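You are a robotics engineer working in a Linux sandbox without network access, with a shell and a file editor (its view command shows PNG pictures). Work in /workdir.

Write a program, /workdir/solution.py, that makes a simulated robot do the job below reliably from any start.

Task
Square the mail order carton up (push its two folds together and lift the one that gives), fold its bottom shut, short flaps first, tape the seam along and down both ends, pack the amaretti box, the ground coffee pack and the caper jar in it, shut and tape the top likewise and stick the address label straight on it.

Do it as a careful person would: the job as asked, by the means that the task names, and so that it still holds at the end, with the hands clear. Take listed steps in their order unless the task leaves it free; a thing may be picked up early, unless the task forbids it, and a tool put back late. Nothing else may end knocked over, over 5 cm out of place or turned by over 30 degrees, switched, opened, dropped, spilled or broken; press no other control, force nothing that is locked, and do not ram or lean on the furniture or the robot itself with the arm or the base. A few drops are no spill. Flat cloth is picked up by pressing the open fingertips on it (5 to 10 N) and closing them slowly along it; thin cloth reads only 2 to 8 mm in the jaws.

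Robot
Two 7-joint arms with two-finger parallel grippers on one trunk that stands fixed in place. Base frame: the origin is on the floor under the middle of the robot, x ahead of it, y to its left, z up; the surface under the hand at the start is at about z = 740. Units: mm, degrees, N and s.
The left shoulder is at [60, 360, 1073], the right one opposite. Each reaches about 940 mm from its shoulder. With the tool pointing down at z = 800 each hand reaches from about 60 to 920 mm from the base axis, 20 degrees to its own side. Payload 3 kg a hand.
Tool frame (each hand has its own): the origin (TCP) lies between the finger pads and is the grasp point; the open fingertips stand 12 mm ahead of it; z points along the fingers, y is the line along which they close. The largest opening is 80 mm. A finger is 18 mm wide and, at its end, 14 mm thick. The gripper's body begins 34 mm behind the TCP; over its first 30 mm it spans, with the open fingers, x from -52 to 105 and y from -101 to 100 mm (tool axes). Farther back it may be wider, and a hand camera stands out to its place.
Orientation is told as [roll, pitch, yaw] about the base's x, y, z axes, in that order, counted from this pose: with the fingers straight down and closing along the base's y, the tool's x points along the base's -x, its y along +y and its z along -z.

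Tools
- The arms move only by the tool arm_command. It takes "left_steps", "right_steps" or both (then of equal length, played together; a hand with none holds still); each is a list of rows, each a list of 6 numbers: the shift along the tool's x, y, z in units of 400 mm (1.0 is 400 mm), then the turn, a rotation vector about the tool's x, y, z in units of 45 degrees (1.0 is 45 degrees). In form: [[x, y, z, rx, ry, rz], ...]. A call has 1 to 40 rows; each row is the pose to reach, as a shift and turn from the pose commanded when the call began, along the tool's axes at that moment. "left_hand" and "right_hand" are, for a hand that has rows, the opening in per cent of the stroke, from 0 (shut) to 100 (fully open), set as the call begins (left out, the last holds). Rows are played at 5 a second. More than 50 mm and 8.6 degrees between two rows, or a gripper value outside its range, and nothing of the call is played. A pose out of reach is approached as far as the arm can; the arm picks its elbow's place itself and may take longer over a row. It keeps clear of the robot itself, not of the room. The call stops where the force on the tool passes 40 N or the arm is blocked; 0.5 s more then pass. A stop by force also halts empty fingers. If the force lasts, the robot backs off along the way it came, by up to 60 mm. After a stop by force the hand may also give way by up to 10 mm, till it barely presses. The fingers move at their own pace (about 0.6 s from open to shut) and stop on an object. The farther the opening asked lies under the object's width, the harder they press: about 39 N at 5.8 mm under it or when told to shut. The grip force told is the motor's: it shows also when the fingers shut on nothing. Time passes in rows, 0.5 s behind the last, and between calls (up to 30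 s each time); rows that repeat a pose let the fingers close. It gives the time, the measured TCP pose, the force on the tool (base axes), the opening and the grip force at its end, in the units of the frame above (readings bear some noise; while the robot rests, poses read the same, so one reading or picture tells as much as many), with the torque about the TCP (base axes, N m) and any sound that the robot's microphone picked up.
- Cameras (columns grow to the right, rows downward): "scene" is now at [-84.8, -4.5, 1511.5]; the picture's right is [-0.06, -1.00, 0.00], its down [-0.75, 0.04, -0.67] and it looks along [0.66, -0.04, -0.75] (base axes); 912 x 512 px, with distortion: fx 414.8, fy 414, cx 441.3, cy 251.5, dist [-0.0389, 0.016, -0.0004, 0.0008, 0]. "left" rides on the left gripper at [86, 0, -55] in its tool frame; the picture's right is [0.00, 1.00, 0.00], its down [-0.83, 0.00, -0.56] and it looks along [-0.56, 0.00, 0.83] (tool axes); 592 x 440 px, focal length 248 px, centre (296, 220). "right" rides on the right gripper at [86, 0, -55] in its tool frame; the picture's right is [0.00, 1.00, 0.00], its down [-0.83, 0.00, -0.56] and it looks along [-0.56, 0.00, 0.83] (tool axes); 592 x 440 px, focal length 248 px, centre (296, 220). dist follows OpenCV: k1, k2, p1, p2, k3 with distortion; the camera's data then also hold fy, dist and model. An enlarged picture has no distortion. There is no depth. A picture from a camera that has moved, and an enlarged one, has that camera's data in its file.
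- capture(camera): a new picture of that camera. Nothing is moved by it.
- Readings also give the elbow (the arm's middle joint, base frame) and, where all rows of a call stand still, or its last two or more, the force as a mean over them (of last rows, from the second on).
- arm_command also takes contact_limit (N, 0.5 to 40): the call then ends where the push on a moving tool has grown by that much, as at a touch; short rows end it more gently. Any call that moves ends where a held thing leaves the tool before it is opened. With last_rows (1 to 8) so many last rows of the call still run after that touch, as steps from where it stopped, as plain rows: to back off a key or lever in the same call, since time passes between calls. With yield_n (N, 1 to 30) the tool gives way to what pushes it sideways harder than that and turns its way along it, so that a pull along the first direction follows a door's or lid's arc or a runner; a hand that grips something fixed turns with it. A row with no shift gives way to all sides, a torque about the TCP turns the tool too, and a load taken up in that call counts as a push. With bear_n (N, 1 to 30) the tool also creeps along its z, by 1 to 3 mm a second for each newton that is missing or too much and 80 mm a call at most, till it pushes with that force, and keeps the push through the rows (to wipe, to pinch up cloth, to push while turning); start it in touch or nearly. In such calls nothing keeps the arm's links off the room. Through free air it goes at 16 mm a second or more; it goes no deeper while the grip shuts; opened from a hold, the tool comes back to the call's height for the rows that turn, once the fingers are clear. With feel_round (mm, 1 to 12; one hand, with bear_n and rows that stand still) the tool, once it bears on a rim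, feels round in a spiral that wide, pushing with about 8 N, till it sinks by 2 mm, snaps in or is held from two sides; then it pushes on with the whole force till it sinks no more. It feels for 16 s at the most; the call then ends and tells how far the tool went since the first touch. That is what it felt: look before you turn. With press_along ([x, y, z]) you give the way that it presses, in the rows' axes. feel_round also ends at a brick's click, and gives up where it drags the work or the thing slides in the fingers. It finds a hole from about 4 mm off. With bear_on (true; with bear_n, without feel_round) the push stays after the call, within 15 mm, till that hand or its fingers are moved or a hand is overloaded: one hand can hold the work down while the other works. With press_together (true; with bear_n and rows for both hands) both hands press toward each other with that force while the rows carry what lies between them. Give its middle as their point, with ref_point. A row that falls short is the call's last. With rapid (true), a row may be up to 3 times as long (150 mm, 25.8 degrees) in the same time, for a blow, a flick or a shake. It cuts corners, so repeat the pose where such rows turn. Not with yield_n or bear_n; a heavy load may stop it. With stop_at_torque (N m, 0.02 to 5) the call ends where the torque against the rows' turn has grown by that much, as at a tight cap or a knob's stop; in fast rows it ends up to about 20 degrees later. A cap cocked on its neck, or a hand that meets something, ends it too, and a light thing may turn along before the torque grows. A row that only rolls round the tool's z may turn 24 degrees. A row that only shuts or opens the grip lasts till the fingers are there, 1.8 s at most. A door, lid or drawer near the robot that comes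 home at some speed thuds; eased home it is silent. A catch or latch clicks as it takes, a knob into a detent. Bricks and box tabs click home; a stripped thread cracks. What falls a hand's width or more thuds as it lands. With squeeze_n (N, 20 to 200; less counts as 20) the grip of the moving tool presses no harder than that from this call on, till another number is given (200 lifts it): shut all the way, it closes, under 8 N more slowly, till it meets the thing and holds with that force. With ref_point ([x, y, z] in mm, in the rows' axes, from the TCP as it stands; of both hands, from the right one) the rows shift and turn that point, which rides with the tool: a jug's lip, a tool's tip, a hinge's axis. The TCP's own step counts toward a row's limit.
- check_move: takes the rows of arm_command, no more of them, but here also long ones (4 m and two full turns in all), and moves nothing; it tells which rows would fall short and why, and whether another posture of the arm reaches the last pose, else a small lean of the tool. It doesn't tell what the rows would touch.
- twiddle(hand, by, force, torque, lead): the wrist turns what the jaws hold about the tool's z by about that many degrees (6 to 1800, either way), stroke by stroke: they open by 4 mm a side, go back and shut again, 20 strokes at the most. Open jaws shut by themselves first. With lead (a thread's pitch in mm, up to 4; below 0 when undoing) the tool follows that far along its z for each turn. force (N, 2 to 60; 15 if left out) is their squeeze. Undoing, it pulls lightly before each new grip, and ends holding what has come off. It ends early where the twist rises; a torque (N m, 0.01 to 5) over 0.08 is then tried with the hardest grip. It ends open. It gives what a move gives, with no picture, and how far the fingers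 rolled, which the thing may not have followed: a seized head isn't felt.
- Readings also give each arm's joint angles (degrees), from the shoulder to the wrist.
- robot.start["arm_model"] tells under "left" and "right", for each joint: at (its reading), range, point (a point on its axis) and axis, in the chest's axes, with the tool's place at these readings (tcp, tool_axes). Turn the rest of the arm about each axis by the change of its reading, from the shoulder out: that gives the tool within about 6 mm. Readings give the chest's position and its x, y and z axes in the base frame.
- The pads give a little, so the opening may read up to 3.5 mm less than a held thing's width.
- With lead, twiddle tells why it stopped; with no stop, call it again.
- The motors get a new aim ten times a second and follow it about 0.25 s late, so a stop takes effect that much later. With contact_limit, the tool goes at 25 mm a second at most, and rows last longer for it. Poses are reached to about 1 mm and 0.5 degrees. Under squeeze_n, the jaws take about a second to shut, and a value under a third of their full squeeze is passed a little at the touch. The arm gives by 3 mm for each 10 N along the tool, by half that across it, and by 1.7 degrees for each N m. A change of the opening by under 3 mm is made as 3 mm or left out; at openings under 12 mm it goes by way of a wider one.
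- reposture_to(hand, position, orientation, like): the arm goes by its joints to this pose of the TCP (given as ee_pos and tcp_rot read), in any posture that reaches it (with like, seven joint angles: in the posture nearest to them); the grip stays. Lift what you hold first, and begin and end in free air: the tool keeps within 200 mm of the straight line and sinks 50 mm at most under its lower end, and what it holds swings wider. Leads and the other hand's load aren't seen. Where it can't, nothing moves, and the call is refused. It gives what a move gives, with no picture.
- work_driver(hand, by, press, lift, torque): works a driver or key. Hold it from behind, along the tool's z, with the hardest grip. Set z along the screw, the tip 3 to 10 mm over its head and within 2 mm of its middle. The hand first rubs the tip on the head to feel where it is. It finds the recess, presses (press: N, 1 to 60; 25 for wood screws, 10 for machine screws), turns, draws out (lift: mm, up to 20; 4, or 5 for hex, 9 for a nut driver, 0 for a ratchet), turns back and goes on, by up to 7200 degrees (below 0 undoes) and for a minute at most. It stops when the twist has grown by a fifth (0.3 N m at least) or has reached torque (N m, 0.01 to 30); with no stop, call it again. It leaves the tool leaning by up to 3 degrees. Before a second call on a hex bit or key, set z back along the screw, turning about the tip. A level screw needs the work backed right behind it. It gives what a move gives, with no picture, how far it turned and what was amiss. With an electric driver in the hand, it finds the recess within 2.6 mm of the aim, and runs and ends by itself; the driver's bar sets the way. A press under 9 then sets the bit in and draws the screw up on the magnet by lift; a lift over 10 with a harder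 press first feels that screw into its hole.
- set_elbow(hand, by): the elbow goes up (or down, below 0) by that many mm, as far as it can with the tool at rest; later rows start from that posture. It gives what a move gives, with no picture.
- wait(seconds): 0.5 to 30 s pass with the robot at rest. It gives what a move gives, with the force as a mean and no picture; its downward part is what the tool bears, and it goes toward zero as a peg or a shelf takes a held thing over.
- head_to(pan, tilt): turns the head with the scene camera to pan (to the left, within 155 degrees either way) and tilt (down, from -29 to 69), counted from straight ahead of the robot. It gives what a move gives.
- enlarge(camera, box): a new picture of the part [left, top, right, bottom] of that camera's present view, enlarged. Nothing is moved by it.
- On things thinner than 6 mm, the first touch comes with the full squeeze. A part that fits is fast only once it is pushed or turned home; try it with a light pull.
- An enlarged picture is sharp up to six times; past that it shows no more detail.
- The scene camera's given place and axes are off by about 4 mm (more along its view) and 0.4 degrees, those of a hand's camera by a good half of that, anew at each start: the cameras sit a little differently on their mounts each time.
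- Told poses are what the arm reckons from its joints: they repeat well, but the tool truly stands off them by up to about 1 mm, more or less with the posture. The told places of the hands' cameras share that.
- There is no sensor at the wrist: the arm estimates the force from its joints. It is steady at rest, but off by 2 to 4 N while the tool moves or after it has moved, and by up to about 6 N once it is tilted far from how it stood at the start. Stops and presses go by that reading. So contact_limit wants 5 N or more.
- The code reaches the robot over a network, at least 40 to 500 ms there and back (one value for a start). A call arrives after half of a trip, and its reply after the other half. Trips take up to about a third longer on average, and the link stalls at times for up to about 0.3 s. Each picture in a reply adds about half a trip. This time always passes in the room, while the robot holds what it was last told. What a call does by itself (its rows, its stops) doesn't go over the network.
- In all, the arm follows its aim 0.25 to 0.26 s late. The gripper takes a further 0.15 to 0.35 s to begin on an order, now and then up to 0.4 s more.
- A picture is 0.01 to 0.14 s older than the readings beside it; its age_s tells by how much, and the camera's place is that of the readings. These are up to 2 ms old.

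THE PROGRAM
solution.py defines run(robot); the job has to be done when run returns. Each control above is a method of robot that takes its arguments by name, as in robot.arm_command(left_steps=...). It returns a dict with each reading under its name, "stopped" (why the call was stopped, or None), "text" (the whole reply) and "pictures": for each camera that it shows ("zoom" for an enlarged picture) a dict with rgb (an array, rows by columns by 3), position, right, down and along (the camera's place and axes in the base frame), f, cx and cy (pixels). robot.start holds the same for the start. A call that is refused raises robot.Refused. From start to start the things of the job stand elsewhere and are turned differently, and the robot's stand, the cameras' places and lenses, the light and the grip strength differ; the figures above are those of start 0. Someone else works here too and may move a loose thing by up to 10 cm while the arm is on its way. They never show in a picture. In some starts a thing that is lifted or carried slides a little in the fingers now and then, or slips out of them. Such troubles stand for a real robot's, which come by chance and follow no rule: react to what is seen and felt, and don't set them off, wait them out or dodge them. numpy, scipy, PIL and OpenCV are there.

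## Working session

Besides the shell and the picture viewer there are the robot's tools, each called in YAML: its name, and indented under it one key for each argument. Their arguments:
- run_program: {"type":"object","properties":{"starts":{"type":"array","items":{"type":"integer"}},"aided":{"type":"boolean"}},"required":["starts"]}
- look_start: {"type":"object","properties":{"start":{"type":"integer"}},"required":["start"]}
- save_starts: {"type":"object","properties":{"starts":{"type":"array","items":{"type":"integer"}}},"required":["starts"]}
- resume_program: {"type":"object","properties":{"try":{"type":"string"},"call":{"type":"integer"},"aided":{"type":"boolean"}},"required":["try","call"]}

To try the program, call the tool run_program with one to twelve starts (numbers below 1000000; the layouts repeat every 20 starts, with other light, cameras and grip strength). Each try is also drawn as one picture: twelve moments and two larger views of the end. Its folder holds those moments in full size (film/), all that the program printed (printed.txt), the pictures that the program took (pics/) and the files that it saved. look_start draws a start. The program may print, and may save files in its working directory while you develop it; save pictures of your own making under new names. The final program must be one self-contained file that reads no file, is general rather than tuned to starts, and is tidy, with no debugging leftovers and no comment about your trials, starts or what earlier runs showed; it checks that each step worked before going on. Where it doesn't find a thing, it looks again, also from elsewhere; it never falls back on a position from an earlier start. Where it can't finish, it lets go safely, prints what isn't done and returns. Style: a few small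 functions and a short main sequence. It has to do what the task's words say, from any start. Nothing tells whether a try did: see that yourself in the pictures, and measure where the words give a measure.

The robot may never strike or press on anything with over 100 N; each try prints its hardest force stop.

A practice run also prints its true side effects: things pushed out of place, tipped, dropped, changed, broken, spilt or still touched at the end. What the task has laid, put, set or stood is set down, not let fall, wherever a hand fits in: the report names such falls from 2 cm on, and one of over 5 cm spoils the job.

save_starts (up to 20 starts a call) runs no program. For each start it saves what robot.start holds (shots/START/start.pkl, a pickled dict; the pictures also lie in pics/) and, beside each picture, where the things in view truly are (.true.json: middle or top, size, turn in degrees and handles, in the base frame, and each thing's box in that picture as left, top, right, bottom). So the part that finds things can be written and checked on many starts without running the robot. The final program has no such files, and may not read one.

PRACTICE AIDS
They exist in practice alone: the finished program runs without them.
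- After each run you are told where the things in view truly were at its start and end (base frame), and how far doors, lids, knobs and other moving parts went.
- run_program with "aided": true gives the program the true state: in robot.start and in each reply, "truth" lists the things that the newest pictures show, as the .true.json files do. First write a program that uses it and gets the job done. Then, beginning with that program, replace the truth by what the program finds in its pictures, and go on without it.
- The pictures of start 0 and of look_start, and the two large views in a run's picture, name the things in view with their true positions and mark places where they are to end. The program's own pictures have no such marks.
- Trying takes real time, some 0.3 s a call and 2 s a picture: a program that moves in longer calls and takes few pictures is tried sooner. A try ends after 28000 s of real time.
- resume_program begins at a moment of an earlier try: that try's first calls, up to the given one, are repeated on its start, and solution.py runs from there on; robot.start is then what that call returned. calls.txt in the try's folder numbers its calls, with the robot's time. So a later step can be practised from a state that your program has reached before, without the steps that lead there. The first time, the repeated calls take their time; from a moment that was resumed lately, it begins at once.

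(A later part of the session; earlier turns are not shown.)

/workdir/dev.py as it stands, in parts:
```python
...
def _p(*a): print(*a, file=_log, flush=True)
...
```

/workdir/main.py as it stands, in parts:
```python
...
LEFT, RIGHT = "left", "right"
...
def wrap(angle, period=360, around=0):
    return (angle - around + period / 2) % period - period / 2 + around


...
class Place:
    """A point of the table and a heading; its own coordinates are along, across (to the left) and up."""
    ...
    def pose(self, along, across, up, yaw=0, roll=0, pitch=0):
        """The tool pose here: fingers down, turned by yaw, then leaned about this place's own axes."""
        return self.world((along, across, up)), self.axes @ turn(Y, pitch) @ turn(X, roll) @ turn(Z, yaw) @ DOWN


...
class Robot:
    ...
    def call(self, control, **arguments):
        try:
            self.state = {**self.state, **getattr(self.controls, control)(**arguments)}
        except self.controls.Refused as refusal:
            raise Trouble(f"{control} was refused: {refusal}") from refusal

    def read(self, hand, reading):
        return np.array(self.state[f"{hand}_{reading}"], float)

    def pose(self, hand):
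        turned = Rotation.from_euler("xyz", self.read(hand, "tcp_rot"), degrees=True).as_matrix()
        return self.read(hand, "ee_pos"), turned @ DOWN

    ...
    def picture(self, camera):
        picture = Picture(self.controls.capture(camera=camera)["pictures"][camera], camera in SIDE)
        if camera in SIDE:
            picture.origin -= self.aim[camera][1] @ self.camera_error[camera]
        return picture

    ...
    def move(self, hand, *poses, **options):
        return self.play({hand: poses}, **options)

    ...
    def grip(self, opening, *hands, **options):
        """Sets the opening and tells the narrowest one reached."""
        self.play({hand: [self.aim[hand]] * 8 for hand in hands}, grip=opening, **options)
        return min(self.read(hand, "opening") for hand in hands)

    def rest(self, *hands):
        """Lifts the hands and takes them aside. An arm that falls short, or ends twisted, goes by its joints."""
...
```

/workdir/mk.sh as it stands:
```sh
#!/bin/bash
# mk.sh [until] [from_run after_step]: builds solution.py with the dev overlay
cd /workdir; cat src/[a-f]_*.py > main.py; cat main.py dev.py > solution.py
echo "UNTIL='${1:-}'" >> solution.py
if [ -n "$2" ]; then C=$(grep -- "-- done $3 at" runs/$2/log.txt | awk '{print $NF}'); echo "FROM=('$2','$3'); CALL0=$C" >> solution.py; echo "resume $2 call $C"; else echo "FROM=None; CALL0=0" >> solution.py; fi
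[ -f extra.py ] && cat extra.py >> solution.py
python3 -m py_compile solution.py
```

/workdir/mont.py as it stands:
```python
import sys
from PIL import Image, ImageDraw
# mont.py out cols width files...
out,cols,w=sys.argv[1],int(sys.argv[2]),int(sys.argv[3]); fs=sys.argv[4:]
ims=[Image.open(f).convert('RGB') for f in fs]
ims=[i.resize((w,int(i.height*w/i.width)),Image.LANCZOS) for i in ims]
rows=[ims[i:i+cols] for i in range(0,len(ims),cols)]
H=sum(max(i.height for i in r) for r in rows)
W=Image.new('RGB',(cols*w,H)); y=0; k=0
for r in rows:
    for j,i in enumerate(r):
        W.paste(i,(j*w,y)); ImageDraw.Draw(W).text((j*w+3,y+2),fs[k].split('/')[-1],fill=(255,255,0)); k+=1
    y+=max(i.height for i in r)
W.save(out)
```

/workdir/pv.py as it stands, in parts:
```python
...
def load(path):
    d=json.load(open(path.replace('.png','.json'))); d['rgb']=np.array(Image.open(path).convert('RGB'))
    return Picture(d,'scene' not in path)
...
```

run_program:
  starts: [5,2,25,7]
  aided: true

```text
start 5: the program ran to its end; ended at 172 s after 71 calls; force stops 0; side effects: parcel amaretti broken; picture: runs/067_start5/film.png
truly, at the start (base frame, mm): mail order carton middle [600.0, -96.0, 742.0], turned -120.0 degrees; amaretti box middle [514.0, 325.0, 765.0], turned 129.0 degrees; mail order carton inside top [558.0, -71.0, 818.0], turned -120.0 degrees; ground coffee pack middle [455.0, 86.0, 762.0], turned -166.0 degrees; caper jar middle [554.0, 96.0, 770.0], turned -23.0 degrees; address label middle [693.0, 202.0, 815.0], turned -103.0 degrees; label feeder middle [718.0, 197.0, 777.0], turned -103.0 degrees; mail order carton back top flap middle [606.0, -273.0, 751.0], turned to 0.0 degrees (shut 90.0, open 0.0); mail order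 carton back wall middle [525.0, -226.0, 751.0], turned to 178.0 degrees (shut 90.0, open 0.0); mail order carton front top flap middle [682.0, -143.0, 742.0], turned to 0.0 degrees (shut 90.0, open 0.0); mail order carton left top flap middle [696.0, -111.0, 748.0], turned to 0.0 degrees (shut 90.0, open 0.0); mail order carton left wall middle [618.0, -66.0, 748.0], turned to 2.0 degrees (shut 90.0, open 0.0); mail order carton back bottom flap middle [444.0, -179.0, 751.0], turned to 0.0 degrees (shut 90.0, open 0.0); mail order carton front bottom flap middle [519.0, -49.0, 742.0], turned to 0.0 degrees (shut 90.0, open 0.0); mail order carton left bottom flap middle [540.0, -20.0, 748.0], turned to 0.0 degrees (shut 90.0, open 0.0); carton leaflet middle [873.0, -121.0, 873.0], turned -83.0 degrees
truly, at the end (base frame, mm): mail order carton middle [600.0, -96.0, 742.0], turned -120.0 degrees; amaretti box middle [514.0, 325.0, 765.0], turned 129.0 degrees; mail order carton inside top [558.0, -71.0, 818.0], turned -120.0 degrees; ground coffee pack middle [454.0, 86.0, 762.0], turned -166.0 degrees; caper jar middle [554.0, 96.0, 770.0], turned -23.0 degrees; address label middle [693.0, 202.0, 815.0], turned -103.0 degrees; mail order carton left bottom flap middle [540.0, -20.0, 748.0], turned to 0.0 degrees (shut 90.0, open 0.0); mail order carton front bottom flap middle [519.0, -49.0, 742.0], turned to 0.0 degrees (shut 90.0, open 0.0); mail order carton left wall middle [618.0, -66.0, 748.0], turned to 2.0 degrees (shut 90.0, open 0.0); mail order carton back bottom flap middle [444.0, -179.0, 751.0], turned to 0.0 degrees (shut 90.0, open 0.0); label feeder middle [718.0, 197.0, 777.0], turned -103.0 degrees; mail order carton right bottom flap middle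 [430.0, -211.0, 744.0], turned to -0.0 degrees (shut 90.0, open 0.0); mail order carton left top flap middle [696.0, -111.0, 748.0], turned to 0.0 degrees (shut 90.0, open 0.0); mail order carton back wall middle [525.0, -226.0, 751.0], turned to 178.0 degrees (shut 90.0, open 0.0); mail order carton front top flap middle [682.0, -143.0, 742.0], turned to 0.0 degrees (shut 90.0, open 0.0); mail order carton right wall middle [507.0, -256.0, 744.0], turned to 2.0 degrees (shut 90.0, open 0.0)
truly, parts that move: mail order carton back top flap turns from 90 (shut) to 0 (open) degrees: 0 at the start, 0 to 0 on the way, 0 at the end; mail order carton back wall turns from 90 (shut) to 0 (open) degrees: 178 at the start, 178 to 178 on the way, 178 at the end; mail order carton front top flap turns from 90 (shut) to 0 (open) degrees: 0 at the start, 0 to 0 on the way, 0 at the end; mail order carton left top flap turns from 90 (shut) to 0 (open) degrees: 0 at the start, 0 to 0 on the way, 0 at the end; mail order carton left wall turns from 90 (shut) to 0 (open) degrees: 2 at the start, 2 to 2 on the way, 2 at the end; mail order carton back bottom flap turns from 90 (shut) to 0 (open) degrees: 0 at the start, 0 to 0 on the way, 0 at the end; mail order carton front bottom flap turns from 90 (shut) to 0 (open) degrees: 0 at the start, 0 to 0 on the way, 0 at the end; mail order carton left bottom flap turns from 90 (shut) to 0 (open) degrees: 0 at the start, 0 to 0 on the way, 0 at the end
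FAILED in survey call 70 RuntimeError('end')
clock 172.1 real 122 s

start 2: the program ran to its end; ended at 179 s after 71 calls; force stops 0; side effects: parcel amaretti broken; picture: runs/067_start2/film.png
truly, at the start (base frame, mm): mail order carton middle [697.0, -173.0, 742.0], turned -109.0 degrees; amaretti box middle [608.0, 103.0, 765.0], turned 94.0 degrees; mail order carton inside top [650.0, -157.0, 818.0], turned -109.0 degrees; ground coffee pack middle [705.0, 99.0, 762.0], turned -86.0 degrees; caper jar middle [637.0, 291.0, 770.0], turned 78.0 degrees; address label middle [803.0, 166.0, 815.0], turned -92.0 degrees; mail order carton back bottom flap middle [560.0, -286.0, 751.0], turned to 0.0 degrees (shut 90.0, open 0.0); mail order carton front bottom flap middle [608.0, -143.0, 742.0], turned to 0.0 degrees (shut 90.0, open 0.0); mail order carton back wall middle [649.0, -315.0, 751.0], turned to 178.0 degrees (shut 90.0, open 0.0); mail order carton left bottom flap middle [623.0, -111.0, 748.0], turned to 0.0 degrees (shut 90.0, open 0.0); mail order carton left wall middle [708.0, -140.0, 748.0], turned to 2.0 degrees (shut 90.0, open 0.0); mail order carton right bottom flap middle [553.0, -320.0, 744.0], turned to -0.0 degrees (shut 90.0, open 0.0); mail order carton back top flap middle [738.0, -345.0, 751.0], turned to 0.0 degrees (shut 90.0, open 0.0); mail order carton left top flap middle [793.0, -168.0, 748.0], turned to 0.0 degrees (shut 90.0, open 0.0); mail order carton front top flap middle [786.0, -203.0, 742.0], turned to 0.0 degrees (shut 90.0, open 0.0); label feeder middle [829.0, 165.0, 777.0], turned -92.0 degrees
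truly, at the end (base frame, mm): mail order carton middle [697.0, -173.0, 742.0], turned -109.0 degrees; amaretti box middle [607.0, 103.0, 765.0], turned 94.0 degrees; mail order carton inside top [650.0, -157.0, 818.0], turned -109.0 degrees; ground coffee pack middle [705.0, 99.0, 762.0], turned -86.0 degrees; caper jar middle [637.0, 291.0, 770.0], turned 78.0 degrees; address label middle [803.0, 166.0, 815.0], turned -92.0 degrees; label feeder middle [829.0, 165.0, 777.0], turned -92.0 degrees; mail order carton left bottom flap middle [623.0, -111.0, 748.0], turned to 0.0 degrees (shut 90.0, open 0.0); mail order carton left wall middle [708.0, -140.0, 748.0], turned to 2.0 degrees (shut 90.0, open 0.0); mail order carton front bottom flap middle [608.0, -143.0, 742.0], turned to 0.0 degrees (shut 90.0, open 0.0); mail order carton left top flap middle [793.0, -168.0, 748.0], turned to 0.0 degrees (shut 90.0, open 0.0); mail order carton front top flap middle [786.0, -203.0, 742.0], turned to 0.0 degrees (shut 90.0, open 0.0); carton leaflet middle [1038.0, -37.0, 873.0], turned -91.0 degrees; mail order carton back bottom flap middle [560.0, -286.0, 751.0], turned to 0.0 degrees (shut 90.0, open 0.0); mail order carton right bottom flap middle [553.0, -320.0, 744.0], turned to -0.0 degrees (shut 90.0, open 0.0); mail order carton back wall middle [649.0, -315.0, 751.0], turned to 178.0 degrees (shut 90.0, open 0.0)
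truly, parts that move: mail order carton back bottom flap turns from 90 (shut) to 0 (open) degrees: 0 at the start, 0 to 0 on the way, 0 at the end; mail order carton front bottom flap turns from 90 (shut) to 0 (open) degrees: 0 at the start, 0 to 0 on the way, 0 at the end; mail order carton back wall turns from 90 (shut) to 0 (open) degrees: 178 at the start, 178 to 178 on the way, 178 at the end; mail order carton left bottom flap turns from 90 (shut) to 0 (open) degrees: 0 at the start, 0 to 0 on the way, 0 at the end; mail order carton left wall turns from 90 (shut) to 0 (open) degrees: 2 at the start, 2 to 2 on the way, 2 at the end; mail order carton right bottom flap turns from 90 (shut) to 0 (open) degrees: -0 at the start, -0 to -0 on the way, -0 at the end; mail order carton back top flap turns from 90 (shut) to 0 (open) degrees: 0 at the start, 0 to 0 on the way, 0 at the end; mail order carton left top flap turns from 90 (shut) to 0 (open) degrees: 0 at the start, 0 to 0 on the way, 0 at the end
FAILED in survey call 70 RuntimeError('end')
clock 178.8 real 129 s

start 25: the program ran to its end; ended at 169 s after 71 calls; force stops 0; side effects: parcel amaretti broken; picture: runs/067_start25/film.png
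truly, at the start (base frame, mm): mail order carton middle [600.0, -96.0, 742.0], turned -120.0 degrees; amaretti box middle [514.0, 325.0, 765.0], turned 129.0 degrees; mail order carton inside top [558.0, -71.0, 818.0], turned -120.0 degrees; ground coffee pack middle [455.0, 86.0, 762.0], turned -166.0 degrees; caper jar middle [554.0, 96.0, 770.0], turned -23.0 degrees; address label middle [693.0, 202.0, 815.0], turned -103.0 degrees; mail order carton back wall middle [525.0, -226.0, 751.0], turned to 178.0 degrees (shut 90.0, open 0.0); mail order carton back bottom flap middle [444.0, -179.0, 751.0], turned to 0.0 degrees (shut 90.0, open 0.0); mail order carton right bottom flap middle [430.0, -211.0, 744.0], turned to -0.0 degrees (shut 90.0, open 0.0); label feeder middle [718.0, 197.0, 777.0], turned -103.0 degrees; mail order carton back top flap middle [606.0, -273.0, 751.0], turned to 0.0 degrees (shut 90.0, open 0.0); mail order carton front bottom flap middle [519.0, -49.0, 742.0], turned to 0.0 degrees (shut 90.0, open 0.0); mail order carton left wall middle [618.0, -66.0, 748.0], turned to 2.0 degrees (shut 90.0, open 0.0); mail order carton left bottom flap middle [540.0, -20.0, 748.0], turned to 0.0 degrees (shut 90.0, open 0.0); mail order carton front top flap middle [682.0, -143.0, 742.0], turned to 0.0 degrees (shut 90.0, open 0.0); mail order carton left top flap middle [696.0, -111.0, 748.0], turned to 0.0 degrees (shut 90.0, open 0.0)
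truly, at the end (base frame, mm): mail order carton middle [600.0, -96.0, 742.0], turned -120.0 degrees; amaretti box middle [514.0, 325.0, 765.0], turned 129.0 degrees; mail order carton inside top [558.0, -71.0, 818.0], turned -120.0 degrees; ground coffee pack middle [484.0, 163.0, 762.0], turned -168.0 degrees; caper jar middle [554.0, 96.0, 770.0], turned -23.0 degrees; address label middle [693.0, 202.0, 815.0], turned -103.0 degrees; mail order carton left bottom flap middle [540.0, -20.0, 748.0], turned to 0.0 degrees (shut 90.0, open 0.0); mail order carton front bottom flap middle [519.0, -49.0, 742.0], turned to 0.0 degrees (shut 90.0, open 0.0); mail order carton left wall middle [618.0, -66.0, 748.0], turned to 2.0 degrees (shut 90.0, open 0.0); mail order carton back bottom flap middle [444.0, -179.0, 751.0], turned to 0.0 degrees (shut 90.0, open 0.0); label feeder middle [718.0, 197.0, 777.0], turned -103.0 degrees; mail order carton right bottom flap middle [430.0, -211.0, 744.0], turned to -0.0 degrees (shut 90.0, open 0.0); mail order carton left top flap middle [696.0, -111.0, 748.0], turned to 0.0 degrees (shut 90.0, open 0.0); mail order carton back wall middle [525.0, -226.0, 751.0], turned to 178.0 degrees (shut 90.0, open 0.0); mail order carton front top flap middle [682.0, -143.0, 742.0], turned to 0.0 degrees (shut 90.0, open 0.0); mail order carton right wall middle [507.0, -256.0, 744.0], turned to 2.0 degrees (shut 90.0, open 0.0)
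truly, parts that move: mail order carton back wall turns from 90 (shut) to 0 (open) degrees: 178 at the start, 178 to 178 on the way, 178 at the end; mail order carton back bottom flap turns from 90 (shut) to 0 (open) degrees: 0 at the start, 0 to 0 on the way, 0 at the end; mail order carton right bottom flap turns from 90 (shut) to 0 (open) degrees: -0 at the start, -0 to -0 on the way, -0 at the end; mail order carton back top flap turns from 90 (shut) to 0 (open) degrees: 0 at the start, 0 to 0 on the way, 0 at the end; mail order carton front bottom flap turns from 90 (shut) to 0 (open) degrees: 0 at the start, 0 to 0 on the way, 0 at the end; mail order carton left wall turns from 90 (shut) to 0 (open) degrees: 2 at the start, 2 to 2 on the way, 2 at the end; mail order carton left bottom flap turns from 90 (shut) to 0 (open) degrees: 0 at the start, 0 to 0 on the way, 0 at the end; mail order carton front top flap turns from 90 (shut) to 0 (open) degrees: 0 at the start, 0 to 0 on the way, 0 at the end
FAILED in survey call 70 RuntimeError('end')
clock 168.6 real 101 s

start 7: the program ran to its end; ended at 186 s after 71 calls; force stops 0; side effects: none; picture: runs/067_start7/film.png
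truly, at the start (base frame, mm): mail order carton middle [644.0, -203.0, 742.0], turned -105.0 degrees; amaretti box middle [533.0, 12.0, 765.0], turned -36.0 degrees; mail order carton inside top [596.0, -191.0, 818.0], turned -105.0 degrees; ground coffee pack middle [675.0, 82.0, 762.0], turned -115.0 degrees; caper jar middle [771.0, 145.0, 770.0], turned -119.0 degrees; address label middle [791.0, -21.0, 815.0], turned -81.0 degrees; mail order carton back bottom flap middle [515.0, -324.0, 751.0], turned to 0.0 degrees (shut 90.0, open 0.0); mail order carton back wall middle [606.0, -348.0, 751.0], turned to 178.0 degrees (shut 90.0, open 0.0); mail order carton front bottom flap middle [553.0, -179.0, 742.0], turned to 0.0 degrees (shut 90.0, open 0.0); mail order carton left bottom flap middle [566.0, -146.0, 748.0], turned to 0.0 degrees (shut 90.0, open 0.0); mail order carton left wall middle [653.0, -169.0, 748.0], turned to 2.0 degrees (shut 90.0, open 0.0); mail order carton back top flap middle [696.0, -372.0, 751.0], turned to 0.0 degrees (shut 90.0, open 0.0); label feeder middle [816.0, -17.0, 777.0], turned -81.0 degrees; mail order carton front top flap middle [734.0, -227.0, 742.0], turned to 0.0 degrees (shut 90.0, open 0.0); mail order carton left top flap middle [740.0, -192.0, 748.0], turned to 0.0 degrees (shut 90.0, open 0.0)
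truly, at the end (base frame, mm): mail order carton middle [644.0, -203.0, 742.0], turned -105.0 degrees; amaretti box middle [533.0, 12.0, 765.0], turned -36.0 degrees; mail order carton inside top [596.0, -191.0, 818.0], turned -105.0 degrees; ground coffee pack middle [675.0, 82.0, 762.0], turned -115.0 degrees; caper jar middle [771.0, 145.0, 770.0], turned -119.0 degrees; address label middle [791.0, -21.0, 815.0], turned -81.0 degrees; label feeder middle [816.0, -17.0, 777.0], turned -81.0 degrees; mail order carton left wall middle [653.0, -169.0, 748.0], turned to 2.0 degrees (shut 90.0, open 0.0); mail order carton left bottom flap middle [566.0, -146.0, 748.0], turned to 0.0 degrees (shut 90.0, open 0.0); mail order carton left top flap middle [740.0, -192.0, 748.0], turned to 0.0 degrees (shut 90.0, open 0.0); mail order carton front bottom flap middle [553.0, -179.0, 742.0], turned to 0.0 degrees (shut 90.0, open 0.0); mail order carton front top flap middle [734.0, -227.0, 742.0], turned to 0.0 degrees (shut 90.0, open 0.0); mail order carton right bottom flap middle [510.0, -359.0, 744.0], turned to -0.0 degrees (shut 90.0, open 0.0); mail order carton right wall middle [597.0, -382.0, 744.0], turned to 2.0 degrees (shut 90.0, open 0.0); mail order carton back bottom flap middle [515.0, -324.0, 751.0], turned to 0.0 degrees (shut 90.0, open 0.0); mail order carton back wall middle [606.0, -348.0, 751.0], turned to 178.0 degrees (shut 90.0, open 0.0)
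truly, parts that move: mail order carton back bottom flap turns from 90 (shut) to 0 (open) degrees: 0 at the start, 0 to 0 on the way, 0 at the end; mail order carton back wall turns from 90 (shut) to 0 (open) degrees: 178 at the start, 178 to 178 on the way, 178 at the end; mail order carton front bottom flap turns from 90 (shut) to 0 (open) degrees: 0 at the start, 0 to 0 on the way, 0 at the end; mail order carton left bottom flap turns from 90 (shut) to 0 (open) degrees: 0 at the start, 0 to 0 on the way, 0 at the end; mail order carton left wall turns from 90 (shut) to 0 (open) degrees: 2 at the start, 2 to 2 on the way, 2 at the end; mail order carton back top flap turns from 90 (shut) to 0 (open) degrees: 0 at the start, 0 to 0 on the way, 0 at the end; mail order carton front top flap turns from 90 (shut) to 0 (open) degrees: 0 at the start, 0 to 0 on the way, 0 at the end; mail order carton left top flap turns from 90 (shut) to 0 (open) degrees: 0 at the start, 0 to 0 on the way, 0 at the end
FAILED in survey call 70 RuntimeError('end')
clock 184.9 real 137 s
```

```bash
cd /workdir; for r in 5 2 25 7; do echo $r; grep "GRIP\|blocked" runs/067_start$r/log.txt; done
```

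```text
5
GRIP amaretti box 51.5:50.9/6.2 51.0:51.7/2.3 LOST 50.5:46.4/18.6 50.0:49.8/0.1 49.5:49.8/0.0 49.0:49.0/0.0 48.5:49.0/0.1 48.0:47.9/0.7 47.5:47.9/2.5 47.0:47.5/3.0 LOST 46.5:42.9/22.2 46.0:45.6/0.0 45.5:45.6/0.2 45.0:44.8/1.6 44.5:44.8/3.2
GRIP ground coffee pack 47.5:48.3/0.3 LOST 47.0:46.7/31.6 46.5:47.5/7.2 46.0:47.5/7.6 45.5:47.5/9.7 45.0:47.1/13.0 44.5:47.1/17.1 44.0:47.1/19.4 43.5:46.7/23.1 43.0:46.7/21.2 42.5:46.7/26.3 42.0:46.4/33.1 41.5:46.4/33.5 41.0:46.4/33.8 40.5:46.4/33.8
2
GRIP amaretti box 51.5:52.1/0.4 51.0:51.6/2.0 50.5:51.4/2.4 LOST 50.0:59.7/0.9 49.5:49.7/0.0 49.0:48.8/0.9 48.5:49.0/0.5 48.0:48.6/1.8 47.5:48.4/2.7 LOST 47.0:46.7/0.0 46.5:46.0/6.5 46.0:46.7/2.4 45.5:46.5/3.2 45.0:46.1/5.2 44.5:46.1/6.0
GRIP ground coffee pack 47.5:47.8/2.7 47.0:47.8/3.2 46.5:47.8/4.5 46.0:47.6/6.1 45.5:47.6/6.6 45.0:47.5/9.3 44.5:47.5/10.4 44.0:47.3/12.5 43.5:47.3/13.0 43.0:47.1/16.1 42.5:47.1/19.5 42.0:47.1/19.7 41.5:47.1/19.9 41.0:47.1/20.2 40.5:46.8/25.6
25
GRIP amaretti box 51.5:50.8/7.4 51.0:51.5/2.9 50.5:51.1/4.2 LOST 50.0:44.6/18.0 49.5:49.6/0.0 49.0:49.6/0.1 48.5:48.4/0.0 48.0:48.4/0.0 47.5:47.4/0.1 47.0:47.4/0.2 46.5:46.5/0.4 46.0:45.9/2.2 45.5:45.9/4.0 45.0:45.6/4.2 LOST 44.5:44.6/0.1
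GRIP ground coffee pack 47.5:47.4/0.1 47.0:47.4/0.1 46.5:46.5/0.0 46.0:45.6/0.2 45.5:45.6/0.1 45.0:44.6/0.0 44.5:44.6/0.0 44.0:43.4/0.0 43.5:43.4/0.1 43.0:42.5/0.1 42.5:42.5/0.1 42.0:41.5/0.1 41.5:41.5/0.0 41.0:40.6/0.1 40.5:40.6/0.0
7
GRIP amaretti box 51.5:51.1/5.1 51.0:51.7/1.5 50.5:51.6/2.0 50.0:51.3/4.0 49.5:51.2/5.0 49.0:51.2/4.9 48.5:50.9/7.0 48.0:50.8/6.8 47.5:50.6/9.0 47.0:50.6/9.8 46.5:50.4/11.0 46.0:50.4/11.9 45.5:50.2/14.2 45.0:50.2/13.7 44.5:50.1/14.7
GRIP ground coffee pack 47.5:48.0/1.8 47.0:47.9/2.4 46.5:47.9/2.8 46.0:47.8/4.7 45.5:47.7/5.0 45.0:47.6/6.4 44.5:47.6/7.8 44.0:47.5/9.3 43.5:47.4/11.7 43.0:47.4/12.0 42.5:47.2/14.3 42.0:47.2/14.2 41.5:47.2/13.8 41.0:47.1/16.8 40.5:47.0/18.8
```

```bash
cd /workdir; for r in 5 2 25; do echo $r; grep -B2 -A2 "held thing" runs/067_start$r/log.txt | sed 's/p\[.*F\[/F[/; s/T\[[^]]*\]//; s/survey:[0-9]*//; s/the commanded.*//; s/(left hand)//' | cut -c1-120; done
```

```text
5
2
25
```

```bash
cd /workdir; for r in 5:6,14 5:40,46 2:9,17 25:9,17; do echo $r; sed -n "${r#*:}p" runs/067_start${r%:*}/log.txt | sed 's/ l p\[.*F\[/ F[/; s/T\[[^]]*\]//; s/survey:[0-9]*//' | cut -c1-120; done
```

```text
5:6,14
[6]  t=15 F[-0.7  0.6  1. ]  o50.9 g6 e1340  
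[7]  t=17 F[-1.   0.5  0.9]  o57.0 g0 e1340  
[8]  t=20 F[-1.   0.6  0.9]  o51.7 g2 e1340  
[9]  t=22 F[-0.9  0.5  0.9]  o56.6 g0 e1340  
[10]  t=24 F[-1.   0.4  0.7]  o46.4 g18 e1341  
[11]  t=26 F[-1.   0.5  0.7]  o55.9 g0 e1341  
[12]  t=28 F[-1.   0.4  0.8]  o49.8 g0 e1341  
[13]  t=31 F[-1.   0.5  0.8]  o55.9 g0 e1341  
[14]  t=34 F[-1.   0.5  0.8]  o49.8 g0 e1341  
5:40,46
[39]  t=96 F[-0.4 -0.6  0. ]  o52.8 g0 e1333  
[40]  t=99 F[ 0.  -1.  -0.1]  o48.3 g0 e1333  
[41]  t=101 F[-0.2 -0.6 -0.3]  o52.1 g0 e1333  
[42]  t=102 F[-0.3 -0.5 -1. ]  o46.7 g31 e1333  
[43]  t=105 F[ 0.1 -0.6 -0.4]  o52.4 g0 e1333  
[44]  t=108 F[ 0.1 -0.7 -0.4]  o47.5 g7 e1333  
[45]  t=111 F[ 0.1 -0.5 -0.5]  o51.7 g0 e1333  
2:9,17
[9]  t=24 F[-1.1 -0.2  2. ]  o56.6 g0 e1282  
[10]  t=26 F[-0.9 -0.3  2.1]  o51.4 g2 e1282  
[11]  t=29 F[-1.2 -0.1  2. ]  o56.4 g0 e1282  
[12]  t=31 F[-1.  -0.1  2.1]  o59.7 g0 e1282  
[13]  t=33 F[-1.1 -0.2  2. ]  o55.6 g0 e1282  
[14]  t=36 F[-1.2 -0.1  2.1]  o49.7 g0 e1282  
[15]  t=39 F[-1.2 -0.2  2.1]  o55.6 g0 e1282  
[16]  t=41 F[-1.4  0.   2.1]  o48.8 g0 e1282  
[17]  t=44 F[-1.2 -0.2  2. ]  o54.9 g0 e1282  
25:9,17
[9]  t=20 F[ 2.6 -0.4  2. ]  o56.4 g0 e1340  
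[10]  t=23 F[ 2.6 -0.5  2.3]  o51.1 g4 e1340  
[11]  t=26 F[ 2.7 -0.7  2.1]  o56.4 g0 e1340  
[12]  t=27 F[ 2.5 -0.5  2.5]  o44.6 g18 e1340  
[13]  t=29 F[ 2.3 -0.7  2. ]  o55.5 g0 e1340  
[14]  t=32 F[ 2.4 -0.6  1.9]  o49.6 g0 e1340  
[15]  t=34 F[ 2.4 -0.5  2. ]  o55.5 g0 e1340  
[16]  t=36 F[ 2.4 -0.7  1.9]  o49.6 g0 e1340  
[17]  t=39 F[ 2.6 -0.6  1.8]  o55.5 g0 e1340  
```

```bash
cd /workdir; cat > extra.py <<'E'
def survey(robot):
    robot.rest(LEFT, RIGHT); robot.picture('scene')
    t = robot.controls.T['amaretti box']; w = 52
    g = Place(*t['centre'][:2], wrap(t['yaw'], 180, -50))
    robot.move(LEFT, g.pose(0, 0, 200), g.pose(0, 0, 100), grip=w + 12)
    if robot.move(LEFT, g.pose(0, 0, 46), step=6, contact_limit=8): _p('blocked')
    for start, ask, sq in ((58, 48, 20), (68, 48, 20), (58, 46, 20), (58, 43, 20), (57, 0, 20), (68, 0, 20), (58, 48, 200), (58, 46, 200), (58, 43, 200)):
        out = []
        for k in range(5):
            try:
                robot.grip(start, LEFT); robot.grip(ask, LEFT, squeeze_n=sq)
            except Trouble as t: out.append('LOST')
            out.append('%.1f/%.1f' % (robot.read(LEFT, 'opening'), robot.read(LEFT, 'finger_force')))
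        _p('GRIP', start, ask, sq, ' '.join(out))
    robot.grip(68, LEFT); robot.grip(68, RIGHT); robot.grip(0, RIGHT); _p('GRIP full', robot.read(RIGHT, 'finger_force'))
    robot.call('head_to', pan=100, tilt=0); robot.picture('scene')
    raise RuntimeError('end')
E
./mk.sh
```

```text
(no output)
```

run_program:
  starts: [5,2,25]
  aided: true

```text
start 5: the program ran to its end; ended at 282 s after 100 calls; force stops 0; side effects: parcel amaretti broken; picture: runs/068_start5/film.png
truly, at the start (base frame, mm): mail order carton middle [600.0, -96.0, 742.0], turned -120.0 degrees; amaretti box middle [514.0, 325.0, 765.0], turned 129.0 degrees; mail order carton inside top [558.0, -71.0, 818.0], turned -120.0 degrees; ground coffee pack middle [455.0, 86.0, 762.0], turned -166.0 degrees; caper jar middle [554.0, 96.0, 770.0], turned -23.0 degrees; address label middle [693.0, 202.0, 815.0], turned -103.0 degrees; label feeder middle [718.0, 197.0, 777.0], turned -103.0 degrees; mail order carton back top flap middle [606.0, -273.0, 751.0], turned to 0.0 degrees (shut 90.0, open 0.0); mail order carton back wall middle [525.0, -226.0, 751.0], turned to 178.0 degrees (shut 90.0, open 0.0); mail order carton front top flap middle [682.0, -143.0, 742.0], turned to 0.0 degrees (shut 90.0, open 0.0); mail order carton left top flap middle [696.0, -111.0, 748.0], turned to 0.0 degrees (shut 90.0, open 0.0); mail order carton left wall middle [618.0, -66.0, 748.0], turned to 2.0 degrees (shut 90.0, open 0.0); mail order carton back bottom flap middle [444.0, -179.0, 751.0], turned to 0.0 degrees (shut 90.0, open 0.0); mail order carton front bottom flap middle [519.0, -49.0, 742.0], turned to 0.0 degrees (shut 90.0, open 0.0); mail order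 carton left bottom flap middle [540.0, -20.0, 748.0], turned to 0.0 degrees (shut 90.0, open 0.0); carton leaflet middle [873.0, -121.0, 873.0], turned -83.0 degrees
truly, at the end (base frame, mm): mail order carton middle [600.0, -96.0, 742.0], turned -120.0 degrees; amaretti box middle [514.0, 325.0, 765.0], turned 129.0 degrees; ground coffee pack middle [455.0, 86.0, 762.0], turned -166.0 degrees; caper jar middle [554.0, 96.0, 770.0], turned -23.0 degrees; address label middle [693.0, 202.0, 815.0], turned -103.0 degrees; label feeder middle [718.0, 197.0, 777.0], turned -103.0 degrees; mail order carton left bottom flap middle [540.0, -20.0, 748.0], turned to 0.0 degrees (shut 90.0, open 0.0); mail order carton front bottom flap middle [519.0, -49.0, 742.0], turned to 0.0 degrees (shut 90.0, open 0.0); red tape gun middle [624.0, -469.0, 769.0], turned 4.0 degrees; mail order carton left wall middle [618.0, -66.0, 748.0], turned to 2.0 degrees (shut 90.0, open 0.0)
truly, parts that move: mail order carton back top flap turns from 90 (shut) to 0 (open) degrees: 0 at the start, 0 to 0 on the way, 0 at the end; mail order carton back wall turns from 90 (shut) to 0 (open) degrees: 178 at the start, 178 to 178 on the way, 178 at the end; mail order carton front top flap turns from 90 (shut) to 0 (open) degrees: 0 at the start, 0 to 0 on the way, 0 at the end; mail order carton left top flap turns from 90 (shut) to 0 (open) degrees: 0 at the start, 0 to 0 on the way, 0 at the end; mail order carton left wall turns from 90 (shut) to 0 (open) degrees: 2 at the start, 2 to 2 on the way, 2 at the end; mail order carton back bottom flap turns from 90 (shut) to 0 (open) degrees: 0 at the start, 0 to 0 on the way, 0 at the end; mail order carton front bottom flap turns from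 90 (shut) to 0 (open) degrees: 0 at the start, 0 to 0 on the way, 0 at the end; mail order carton left bottom flap turns from 90 (shut) to 0 (open) degrees: 0 at the start, 0 to 0 on the way, 0 at the end
FAILED in survey call 99 RuntimeError('end')
clock 279.4 real 195 s

start 2: the program ran to its end; ended at 268 s after 100 calls; force stops 0; side effects: none; picture: runs/068_start2/film.png
truly, at the start (base frame, mm): mail order carton middle [697.0, -173.0, 742.0], turned -109.0 degrees; amaretti box middle [608.0, 103.0, 765.0], turned 94.0 degrees; mail order carton inside top [650.0, -157.0, 818.0], turned -109.0 degrees; ground coffee pack middle [705.0, 99.0, 762.0], turned -86.0 degrees; caper jar middle [637.0, 291.0, 770.0], turned 78.0 degrees; address label middle [803.0, 166.0, 815.0], turned -92.0 degrees; mail order carton back bottom flap middle [560.0, -286.0, 751.0], turned to 0.0 degrees (shut 90.0, open 0.0); mail order carton front bottom flap middle [608.0, -143.0, 742.0], turned to 0.0 degrees (shut 90.0, open 0.0); mail order carton back wall middle [649.0, -315.0, 751.0], turned to 178.0 degrees (shut 90.0, open 0.0); mail order carton left bottom flap middle [623.0, -111.0, 748.0], turned to 0.0 degrees (shut 90.0, open 0.0); mail order carton left wall middle [708.0, -140.0, 748.0], turned to 2.0 degrees (shut 90.0, open 0.0); mail order carton right bottom flap middle [553.0, -320.0, 744.0], turned to -0.0 degrees (shut 90.0, open 0.0); mail order carton back top flap middle [738.0, -345.0, 751.0], turned to 0.0 degrees (shut 90.0, open 0.0); mail order carton left top flap middle [793.0, -168.0, 748.0], turned to 0.0 degrees (shut 90.0, open 0.0); mail order carton front top flap middle [786.0, -203.0, 742.0], turned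 to 0.0 degrees (shut 90.0, open 0.0); label feeder middle [829.0, 165.0, 777.0], turned -92.0 degrees
truly, at the end (base frame, mm): mail order carton middle [697.0, -173.0, 742.0], turned -109.0 degrees; amaretti box middle [608.0, 105.0, 765.0], turned 94.0 degrees; mail order carton inside top [650.0, -157.0, 818.0], turned -109.0 degrees; ground coffee pack middle [705.0, 99.0, 762.0], turned -86.0 degrees; caper jar middle [637.0, 291.0, 770.0], turned 78.0 degrees; address label middle [803.0, 166.0, 815.0], turned -92.0 degrees; mail order carton left bottom flap middle [623.0, -111.0, 748.0], turned to 0.0 degrees (shut 90.0, open 0.0); label feeder middle [829.0, 165.0, 777.0], turned -92.0 degrees; mail order carton front bottom flap middle [608.0, -143.0, 742.0], turned to 0.0 degrees (shut 90.0, open 0.0); mail order carton left wall middle [708.0, -140.0, 748.0], turned to 2.0 degrees (shut 90.0, open 0.0); mail order carton left top flap middle [793.0, -168.0, 748.0], turned to 0.0 degrees (shut 90.0, open 0.0); mail order carton front top flap middle [786.0, -203.0, 742.0], turned to 0.0 degrees (shut 90.0, open 0.0); mail order carton back bottom flap middle [560.0, -286.0, 751.0], turned to 0.0 degrees (shut 90.0, open 0.0); mail order carton back wall middle [649.0, -315.0, 751.0], turned to 178.0 degrees (shut 90.0, open 0.0); mail order carton right bottom flap middle [553.0, -320.0, 744.0], turned to -0.0 degrees (shut 90.0, open 0.0); carton leaflet middle [1038.0, -37.0, 873.0], turned -91.0 degrees
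truly, parts that move: mail order carton back bottom flap turns from 90 (shut) to 0 (open) degrees: 0 at the start, 0 to 0 on the way, 0 at the end; mail order carton front bottom flap turns from 90 (shut) to 0 (open) degrees: 0 at the start, 0 to 0 on the way, 0 at the end; mail order carton back wall turns from 90 (shut) to 0 (open) degrees: 178 at the start, 178 to 178 on the way, 178 at the end; mail order carton left bottom flap turns from 90 (shut) to 0 (open) degrees: 0 at the start, 0 to 0 on the way, 0 at the end; mail order carton left wall turns from 90 (shut) to 0 (open) degrees: 2 at the start, 2 to 2 on the way, 2 at the end; mail order carton right bottom flap turns from 90 (shut) to 0 (open) degrees: -0 at the start, -0 to -0 on the way, -0 at the end; mail order carton back top flap turns from 90 (shut) to 0 (open) degrees: 0 at the start, 0 to 0 on the way, 0 at the end; mail order carton left top flap turns from 90 (shut) to 0 (open) degrees: 0 at the start, 0 to 0 on the way, 0 at the end
FAILED in survey call 99 RuntimeError('end')
clock 264.6 real 193 s

start 25: the program ran to its end; ended at 274 s after 100 calls; force stops 0; side effects: parcel amaretti broken; picture: runs/068_start25/film.png
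truly, at the start (base frame, mm): mail order carton middle [600.0, -96.0, 742.0], turned -120.0 degrees; amaretti box middle [514.0, 325.0, 765.0], turned 129.0 degrees; mail order carton inside top [558.0, -71.0, 818.0], turned -120.0 degrees; ground coffee pack middle [455.0, 86.0, 762.0], turned -166.0 degrees; caper jar middle [554.0, 96.0, 770.0], turned -23.0 degrees; address label middle [693.0, 202.0, 815.0], turned -103.0 degrees; mail order carton back wall middle [525.0, -226.0, 751.0], turned to 178.0 degrees (shut 90.0, open 0.0); mail order carton back bottom flap middle [444.0, -179.0, 751.0], turned to 0.0 degrees (shut 90.0, open 0.0); mail order carton right bottom flap middle [430.0, -211.0, 744.0], turned to -0.0 degrees (shut 90.0, open 0.0); label feeder middle [718.0, 197.0, 777.0], turned -103.0 degrees; mail order carton back top flap middle [606.0, -273.0, 751.0], turned to 0.0 degrees (shut 90.0, open 0.0); mail order carton front bottom flap middle [519.0, -49.0, 742.0], turned to 0.0 degrees (shut 90.0, open 0.0); mail order carton left wall middle [618.0, -66.0, 748.0], turned to 2.0 degrees (shut 90.0, open 0.0); mail order carton left bottom flap middle [540.0, -20.0, 748.0], turned to 0.0 degrees (shut 90.0, open 0.0); mail order carton front top flap middle [682.0, -143.0, 742.0], turned to 0.0 degrees (shut 90.0, open 0.0); mail order carton left top flap middle [696.0, -111.0, 748.0], turned to 0.0 degrees (shut 90.0, open 0.0)
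truly, at the end (base frame, mm): mail order carton middle [600.0, -96.0, 742.0], turned -120.0 degrees; amaretti box middle [514.0, 326.0, 765.0], turned 129.0 degrees; ground coffee pack middle [455.0, 86.0, 762.0], turned -166.0 degrees; caper jar middle [554.0, 96.0, 770.0], turned -23.0 degrees; address label middle [693.0, 202.0, 815.0], turned -103.0 degrees; label feeder middle [718.0, 197.0, 777.0], turned -103.0 degrees; mail order carton left bottom flap middle [540.0, -20.0, 748.0], turned to 0.0 degrees (shut 90.0, open 0.0); mail order carton front bottom flap middle [519.0, -49.0, 742.0], turned to 0.0 degrees (shut 90.0, open 0.0); red tape gun middle [624.0, -469.0, 769.0], turned 4.0 degrees; mail order carton left wall middle [618.0, -66.0, 748.0], turned to 2.0 degrees (shut 90.0, open 0.0)
truly, parts that move: mail order carton back wall turns from 90 (shut) to 0 (open) degrees: 178 at the start, 178 to 178 on the way, 178 at the end; mail order carton back bottom flap turns from 90 (shut) to 0 (open) degrees: 0 at the start, 0 to 0 on the way, 0 at the end; mail order carton right bottom flap turns from 90 (shut) to 0 (open) degrees: -0 at the start, -0 to -0 on the way, -0 at the end; mail order carton back top flap turns from 90 (shut) to 0 (open) degrees: 0 at the start, 0 to 0 on the way, 0 at the end; mail order carton front bottom flap turns from 90 (shut) to 0 (open) degrees: 0 at the start, 0 to 0 on the way, 0 at the end; mail order carton left wall turns from 90 (shut) to 0 (open) degrees: 2 at the start, 2 to 2 on the way, 2 at the end; mail order carton left bottom flap turns from 90 (shut) to 0 (open) degrees: 0 at the start, 0 to 0 on the way, 0 at the end; mail order carton front top flap turns from 90 (shut) to 0 (open) degrees: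 0 at the start, 0 to 0 on the way, 0 at the end
FAILED in survey call 99 RuntimeError('end')
clock 272.0 real 183 s
```

```bash
cd /workdir; for r in 5 2 25; do echo $r; grep "GRIP\|blocked" runs/068_start$r/log.txt; done
```

```text
5
GRIP 58 48 20 49.8/14.3 50.2/12.6 50.2/11.2 49.8/12.1 50.2/11.5
GRIP 68 48 20 50.2/11.7 49.8/11.8 49.8/13.3 49.8/12.0 50.2/12.2
GRIP 58 46 20 48.3/13.8 48.3/13.0 48.3/12.7 48.3/12.5 48.3/13.1
GRIP 58 43 20 46.0/19.0 45.6/18.3 45.6/15.9 45.6/15.8 45.6/16.3
GRIP 57 0 20 45.2/19.1 44.8/19.2 44.8/19.6 44.5/19.1 44.5/19.8
GRIP 68 0 20 44.5/19.3 44.5/19.6 44.1/19.9 44.1/19.6 44.1/20.2
GRIP 58 48 200 48.3/0.1 48.3/0.1 48.3/0.1 48.3/0.0 48.3/0.0
GRIP 58 46 200 46.4/0.7 46.4/0.1 46.4/0.1 46.4/0.1 46.4/0.0
GRIP 58 43 200 44.8/11.8 44.8/12.5 44.8/12.2 44.8/12.4 44.8/12.2
GRIP full 27.2
2
GRIP 58 48 20 50.4/8.4 50.4/8.5 50.4/9.4 50.4/9.4 50.4/8.7
GRIP 68 48 20 50.4/9.7 50.4/8.8 50.4/8.7 50.4/9.8 50.4/9.5
GRIP 58 46 20 49.8/15.6 49.8/16.0 49.8/15.8 49.8/15.8 49.8/15.2
GRIP 58 43 20 49.1/17.2 49.0/17.2 48.8/18.2 48.8/17.6 48.4/18.2
GRIP 57 0 20 48.4/18.2 48.4/18.4 48.4/17.8 48.4/17.9 48.4/18.0
GRIP 68 0 20 48.2/17.8 48.1/18.0 48.0/17.8 48.0/18.4 47.8/18.2
GRIP 58 48 200 49.3/4.8 49.5/3.5 49.4/4.7 49.5/3.8 49.3/4.7
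GRIP 58 46 200 48.8/9.3 48.6/10.2 48.8/9.4 48.8/10.4 48.8/10.1
GRIP 58 43 200 47.8/18.8 47.7/19.3 47.6/19.1 47.5/18.6 47.5/19.1
GRIP full 25.7
25
GRIP 58 48 20 49.9/11.8 49.9/11.8 50.2/12.0 50.2/11.7 49.9/11.7
GRIP 68 48 20 49.9/11.6 49.3/12.3 49.3/11.8 49.6/9.9 49.6/9.7
GRIP 58 46 20 48.0/13.8 47.7/13.8 48.0/11.5 48.0/11.7 48.0/12.4
GRIP 58 43 20 45.0/16.2 45.0/16.0 45.0/15.7 45.0/15.3 45.0/15.2
GRIP 57 0 20 44.0/17.1 43.4/17.7 42.8/18.5 42.5/18.8 42.2/18.9
GRIP 68 0 20 41.9/19.7 41.5/19.5 41.2/19.9 41.2/19.9 41.2/19.8
GRIP 58 48 200 48.0/0.0 48.0/0.1 48.0/0.0 48.0/0.1 48.0/0.0
GRIP 58 46 200 46.2/0.1 46.2/0.1 46.2/0.1 46.2/0.1 46.2/0.0
GRIP 58 43 200 43.4/0.8 43.4/0.2 43.4/0.0 43.4/0.2 43.4/0.1
GRIP full 31.9
```

```bash
cd /workdir; rm extra.py; grep -n -B4 -A3 "held thing" runs/062_start2/log.txt | sed 's/  */ /g' | cut -c1-220; ls runs/062_start2/p3[5-9]* runs/062_start2/p4* 2>/dev/null | grep png | tr '\n' ' '; python3 - <<E
import json
T=json.load(open('runs/062_start2/truth.json'))
last=None
for k,v in T.items():
    g=v.get('red tape gun')
    if g and (last is None or g['centre']!=last): print(k,g); last=g['centre']
E
```

```text
561-[466] return_gun:989 t=1091 r p[ 865.7 -489.6 768.4] r[ 0 -18 3] F[1.5 0.5 2.1] T[-18 24 6] o0.0 g24 e1122 
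562-[467] return_gun:990 t=1094 r p[ 865.7 -489.6 768.5] r[ 0 -18 3] F[1.5 0.5 2.1] T[-18 24 6] o52.0 g0 e1122 
563-[468] return_gun:991 t=1095 r p[ 865.4 -489.6 828.9] r[ 0 -18 3] F[1.2 1.4 2. ] T[-26 18 9] o52.0 g0 e1164 
564-[469] rest:445 t=1100 r p[ 449.6 -559.2 1099.8] r[0 0 0] F[ 2.7 -0.2 1.3] T[-7 38 0] o52.0 g0 e1397 [-27 -20 0 136 0 64 -27] 
565:!! TROUBLE <run_path>.Trouble: the arm was stopped: stopped in row 12 (right hand): the held thing left the tool; the commanded pose is now the measured one
566-[470] picture scene bbf=90 btf=90 bw=92 fbf=90 ftf=90 lbf=89 ltf=89 lw=87 rbf=89 rtf=89 I[622.0, -106.0, 748.0] 4.0 
567-[471] let_go:455 t=1103 l p[ 556. -109.5 867.3] r[0 0 4] F[-1.2 2.6 2.6] T[-8 -3 5] o44.7 g0 e1271 
568-[472] let_go:456 t=1105 l p[ 555.8 -109.9 926.8] r[0 0 4] F[-2. -0.1 0.4] T[ 7 -3 -6] o44.9 g0 e1295 
runs/062_start2/p363_right.png runs/062_start2/p365_right.png runs/062_start2/p375_right.png runs/062_start2/p377_right.png runs/062_start2/p381_right.png runs/062_start2/p430_right.png runs/062_start2/p431_right.png runs/062_start2/p433_right.png runs/062_start2/p435_right.png runs/062_start2/p436_scene.png runs/062_start2/p444_right.png runs/062_start2/p454_right.png runs/062_start2/p456_right.png runs/062_start2/p460_right.png runs/062_start2/p470_scene.png runs/062_start2/p478_right.png runs/062_start2/p488_right.png runs/062_start2/p490_right.png runs/062_start2/p492_right.png runs/062_start2/p494_right.png runs/062_start2/p496_right.png runs/062_start2/p498_right.png runs/062_start2/p499_scene.png 162 {'name': 'red tape gun', 'centre': [904.0, -475.0, 769.0], 'size': [307.0, 125.0, 58.0], 'yaw': 3.0, 'tilt': 0, 'foot_top_z': [740.0, 798.0], 'handles': [[811.0, -496.0, 769.0]]}
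187 {'name': 'red tape gun', 'centre': [904.0, -474.0, 769.0], 'size': [307.0, 125.0, 58.0], 'yaw': 3.0, 'tilt': 0, 'foot_top_z': [740.0, 798.0], 'handles': [[811.0, -496.0, 769.0]]}
381 {'name': 'red tape gun', 'centre': [904.0, -471.0, 769.0], 'size': [307.0, 125.0, 58.0], 'yaw': 3.0, 'tilt': 0, 'foot_top_z': [740.0, 798.0], 'handles': [[812.0, -493.0, 769.0]]}
460 {'name': 'red tape gun', 'centre': [905.0, -469.0, 769.0], 'size': [307.0, 125.0, 58.0], 'yaw': 4.0, 'tilt': 0, 'foot_top_z': [740.0, 798.0], 'handles': [[813.0, -492.0, 769.0]]}
```

```bash
cd /workdir; sed -n 552,560p runs/062_start2/log.txt | sed 's/  */ /g' | cut -c1-200; python3 mont.py v/m.png 3 600 runs/062_start2/p470_scene.png runs/062_start2/p478_right.png runs/062_start2/p488_right.png runs/062_start2/p490_right.png runs/062_start2/p496_right.png runs/062_start2/p460_right.png
```

```text
[458] take_gun:980 t=1071 r p[ 865.3 -488.8 769. ] r[ 0 -18 3] F[2.1 0.4 1.5] T[-13 34 7] o52.0 g0 e1121 
[459] take_gun:981 t=1074 r p[ 865.8 -488.8 768.7] r[ 0 -18 3] F[ 0.8 -0.4 0.3] T[-5 23 1] o22.0 g32 e1121 
[460] picture right bbf=90 btf=90 bw=92 fbf=90 ftf=90 lbf=89 ltf=89 lw=87 rtf=89 I[622.0, -106.0, 748.0] 4.0 
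 shows red 1.00 (10)
[461] run_tape:1030 t=1076 r p[ 864.8 -489.3 828.1] r[ 0 -18 3] F[ 2.2 -0.5 -4.5] T[-12 51 11] o22.0 g33 e1164 
[462] run_tape:1031 t=1078 r p[ 864.7 -488.1 1028.1] r[ 0 -18 3] F[ 1.8 -0.4 -2.8] T[-17 61 5] o22.0 g33 e1242 
[463] run_tape:1032 t=1082 r p[ 748.1 -399.9 1086.5] r[ 46 20 -31] F[1.8 0. 0.9] T[-39 22 1] o0.0 g25 e1317 
[464] tape_seam:1076 t=1085 r p[ 748.3 -550.1 1206.4] r[ 46 20 -31] F[3.2 0.6 0.2] T[-29 26 12] o0.0 g25 e1252 
[465] return_gun:988 t=1089 r p[ 866.5 -489.4 798.1] r[ 0 -18 3] F[1.4 0. 1.6] T[-7 22 8] o0.0 g24 e1143 
```

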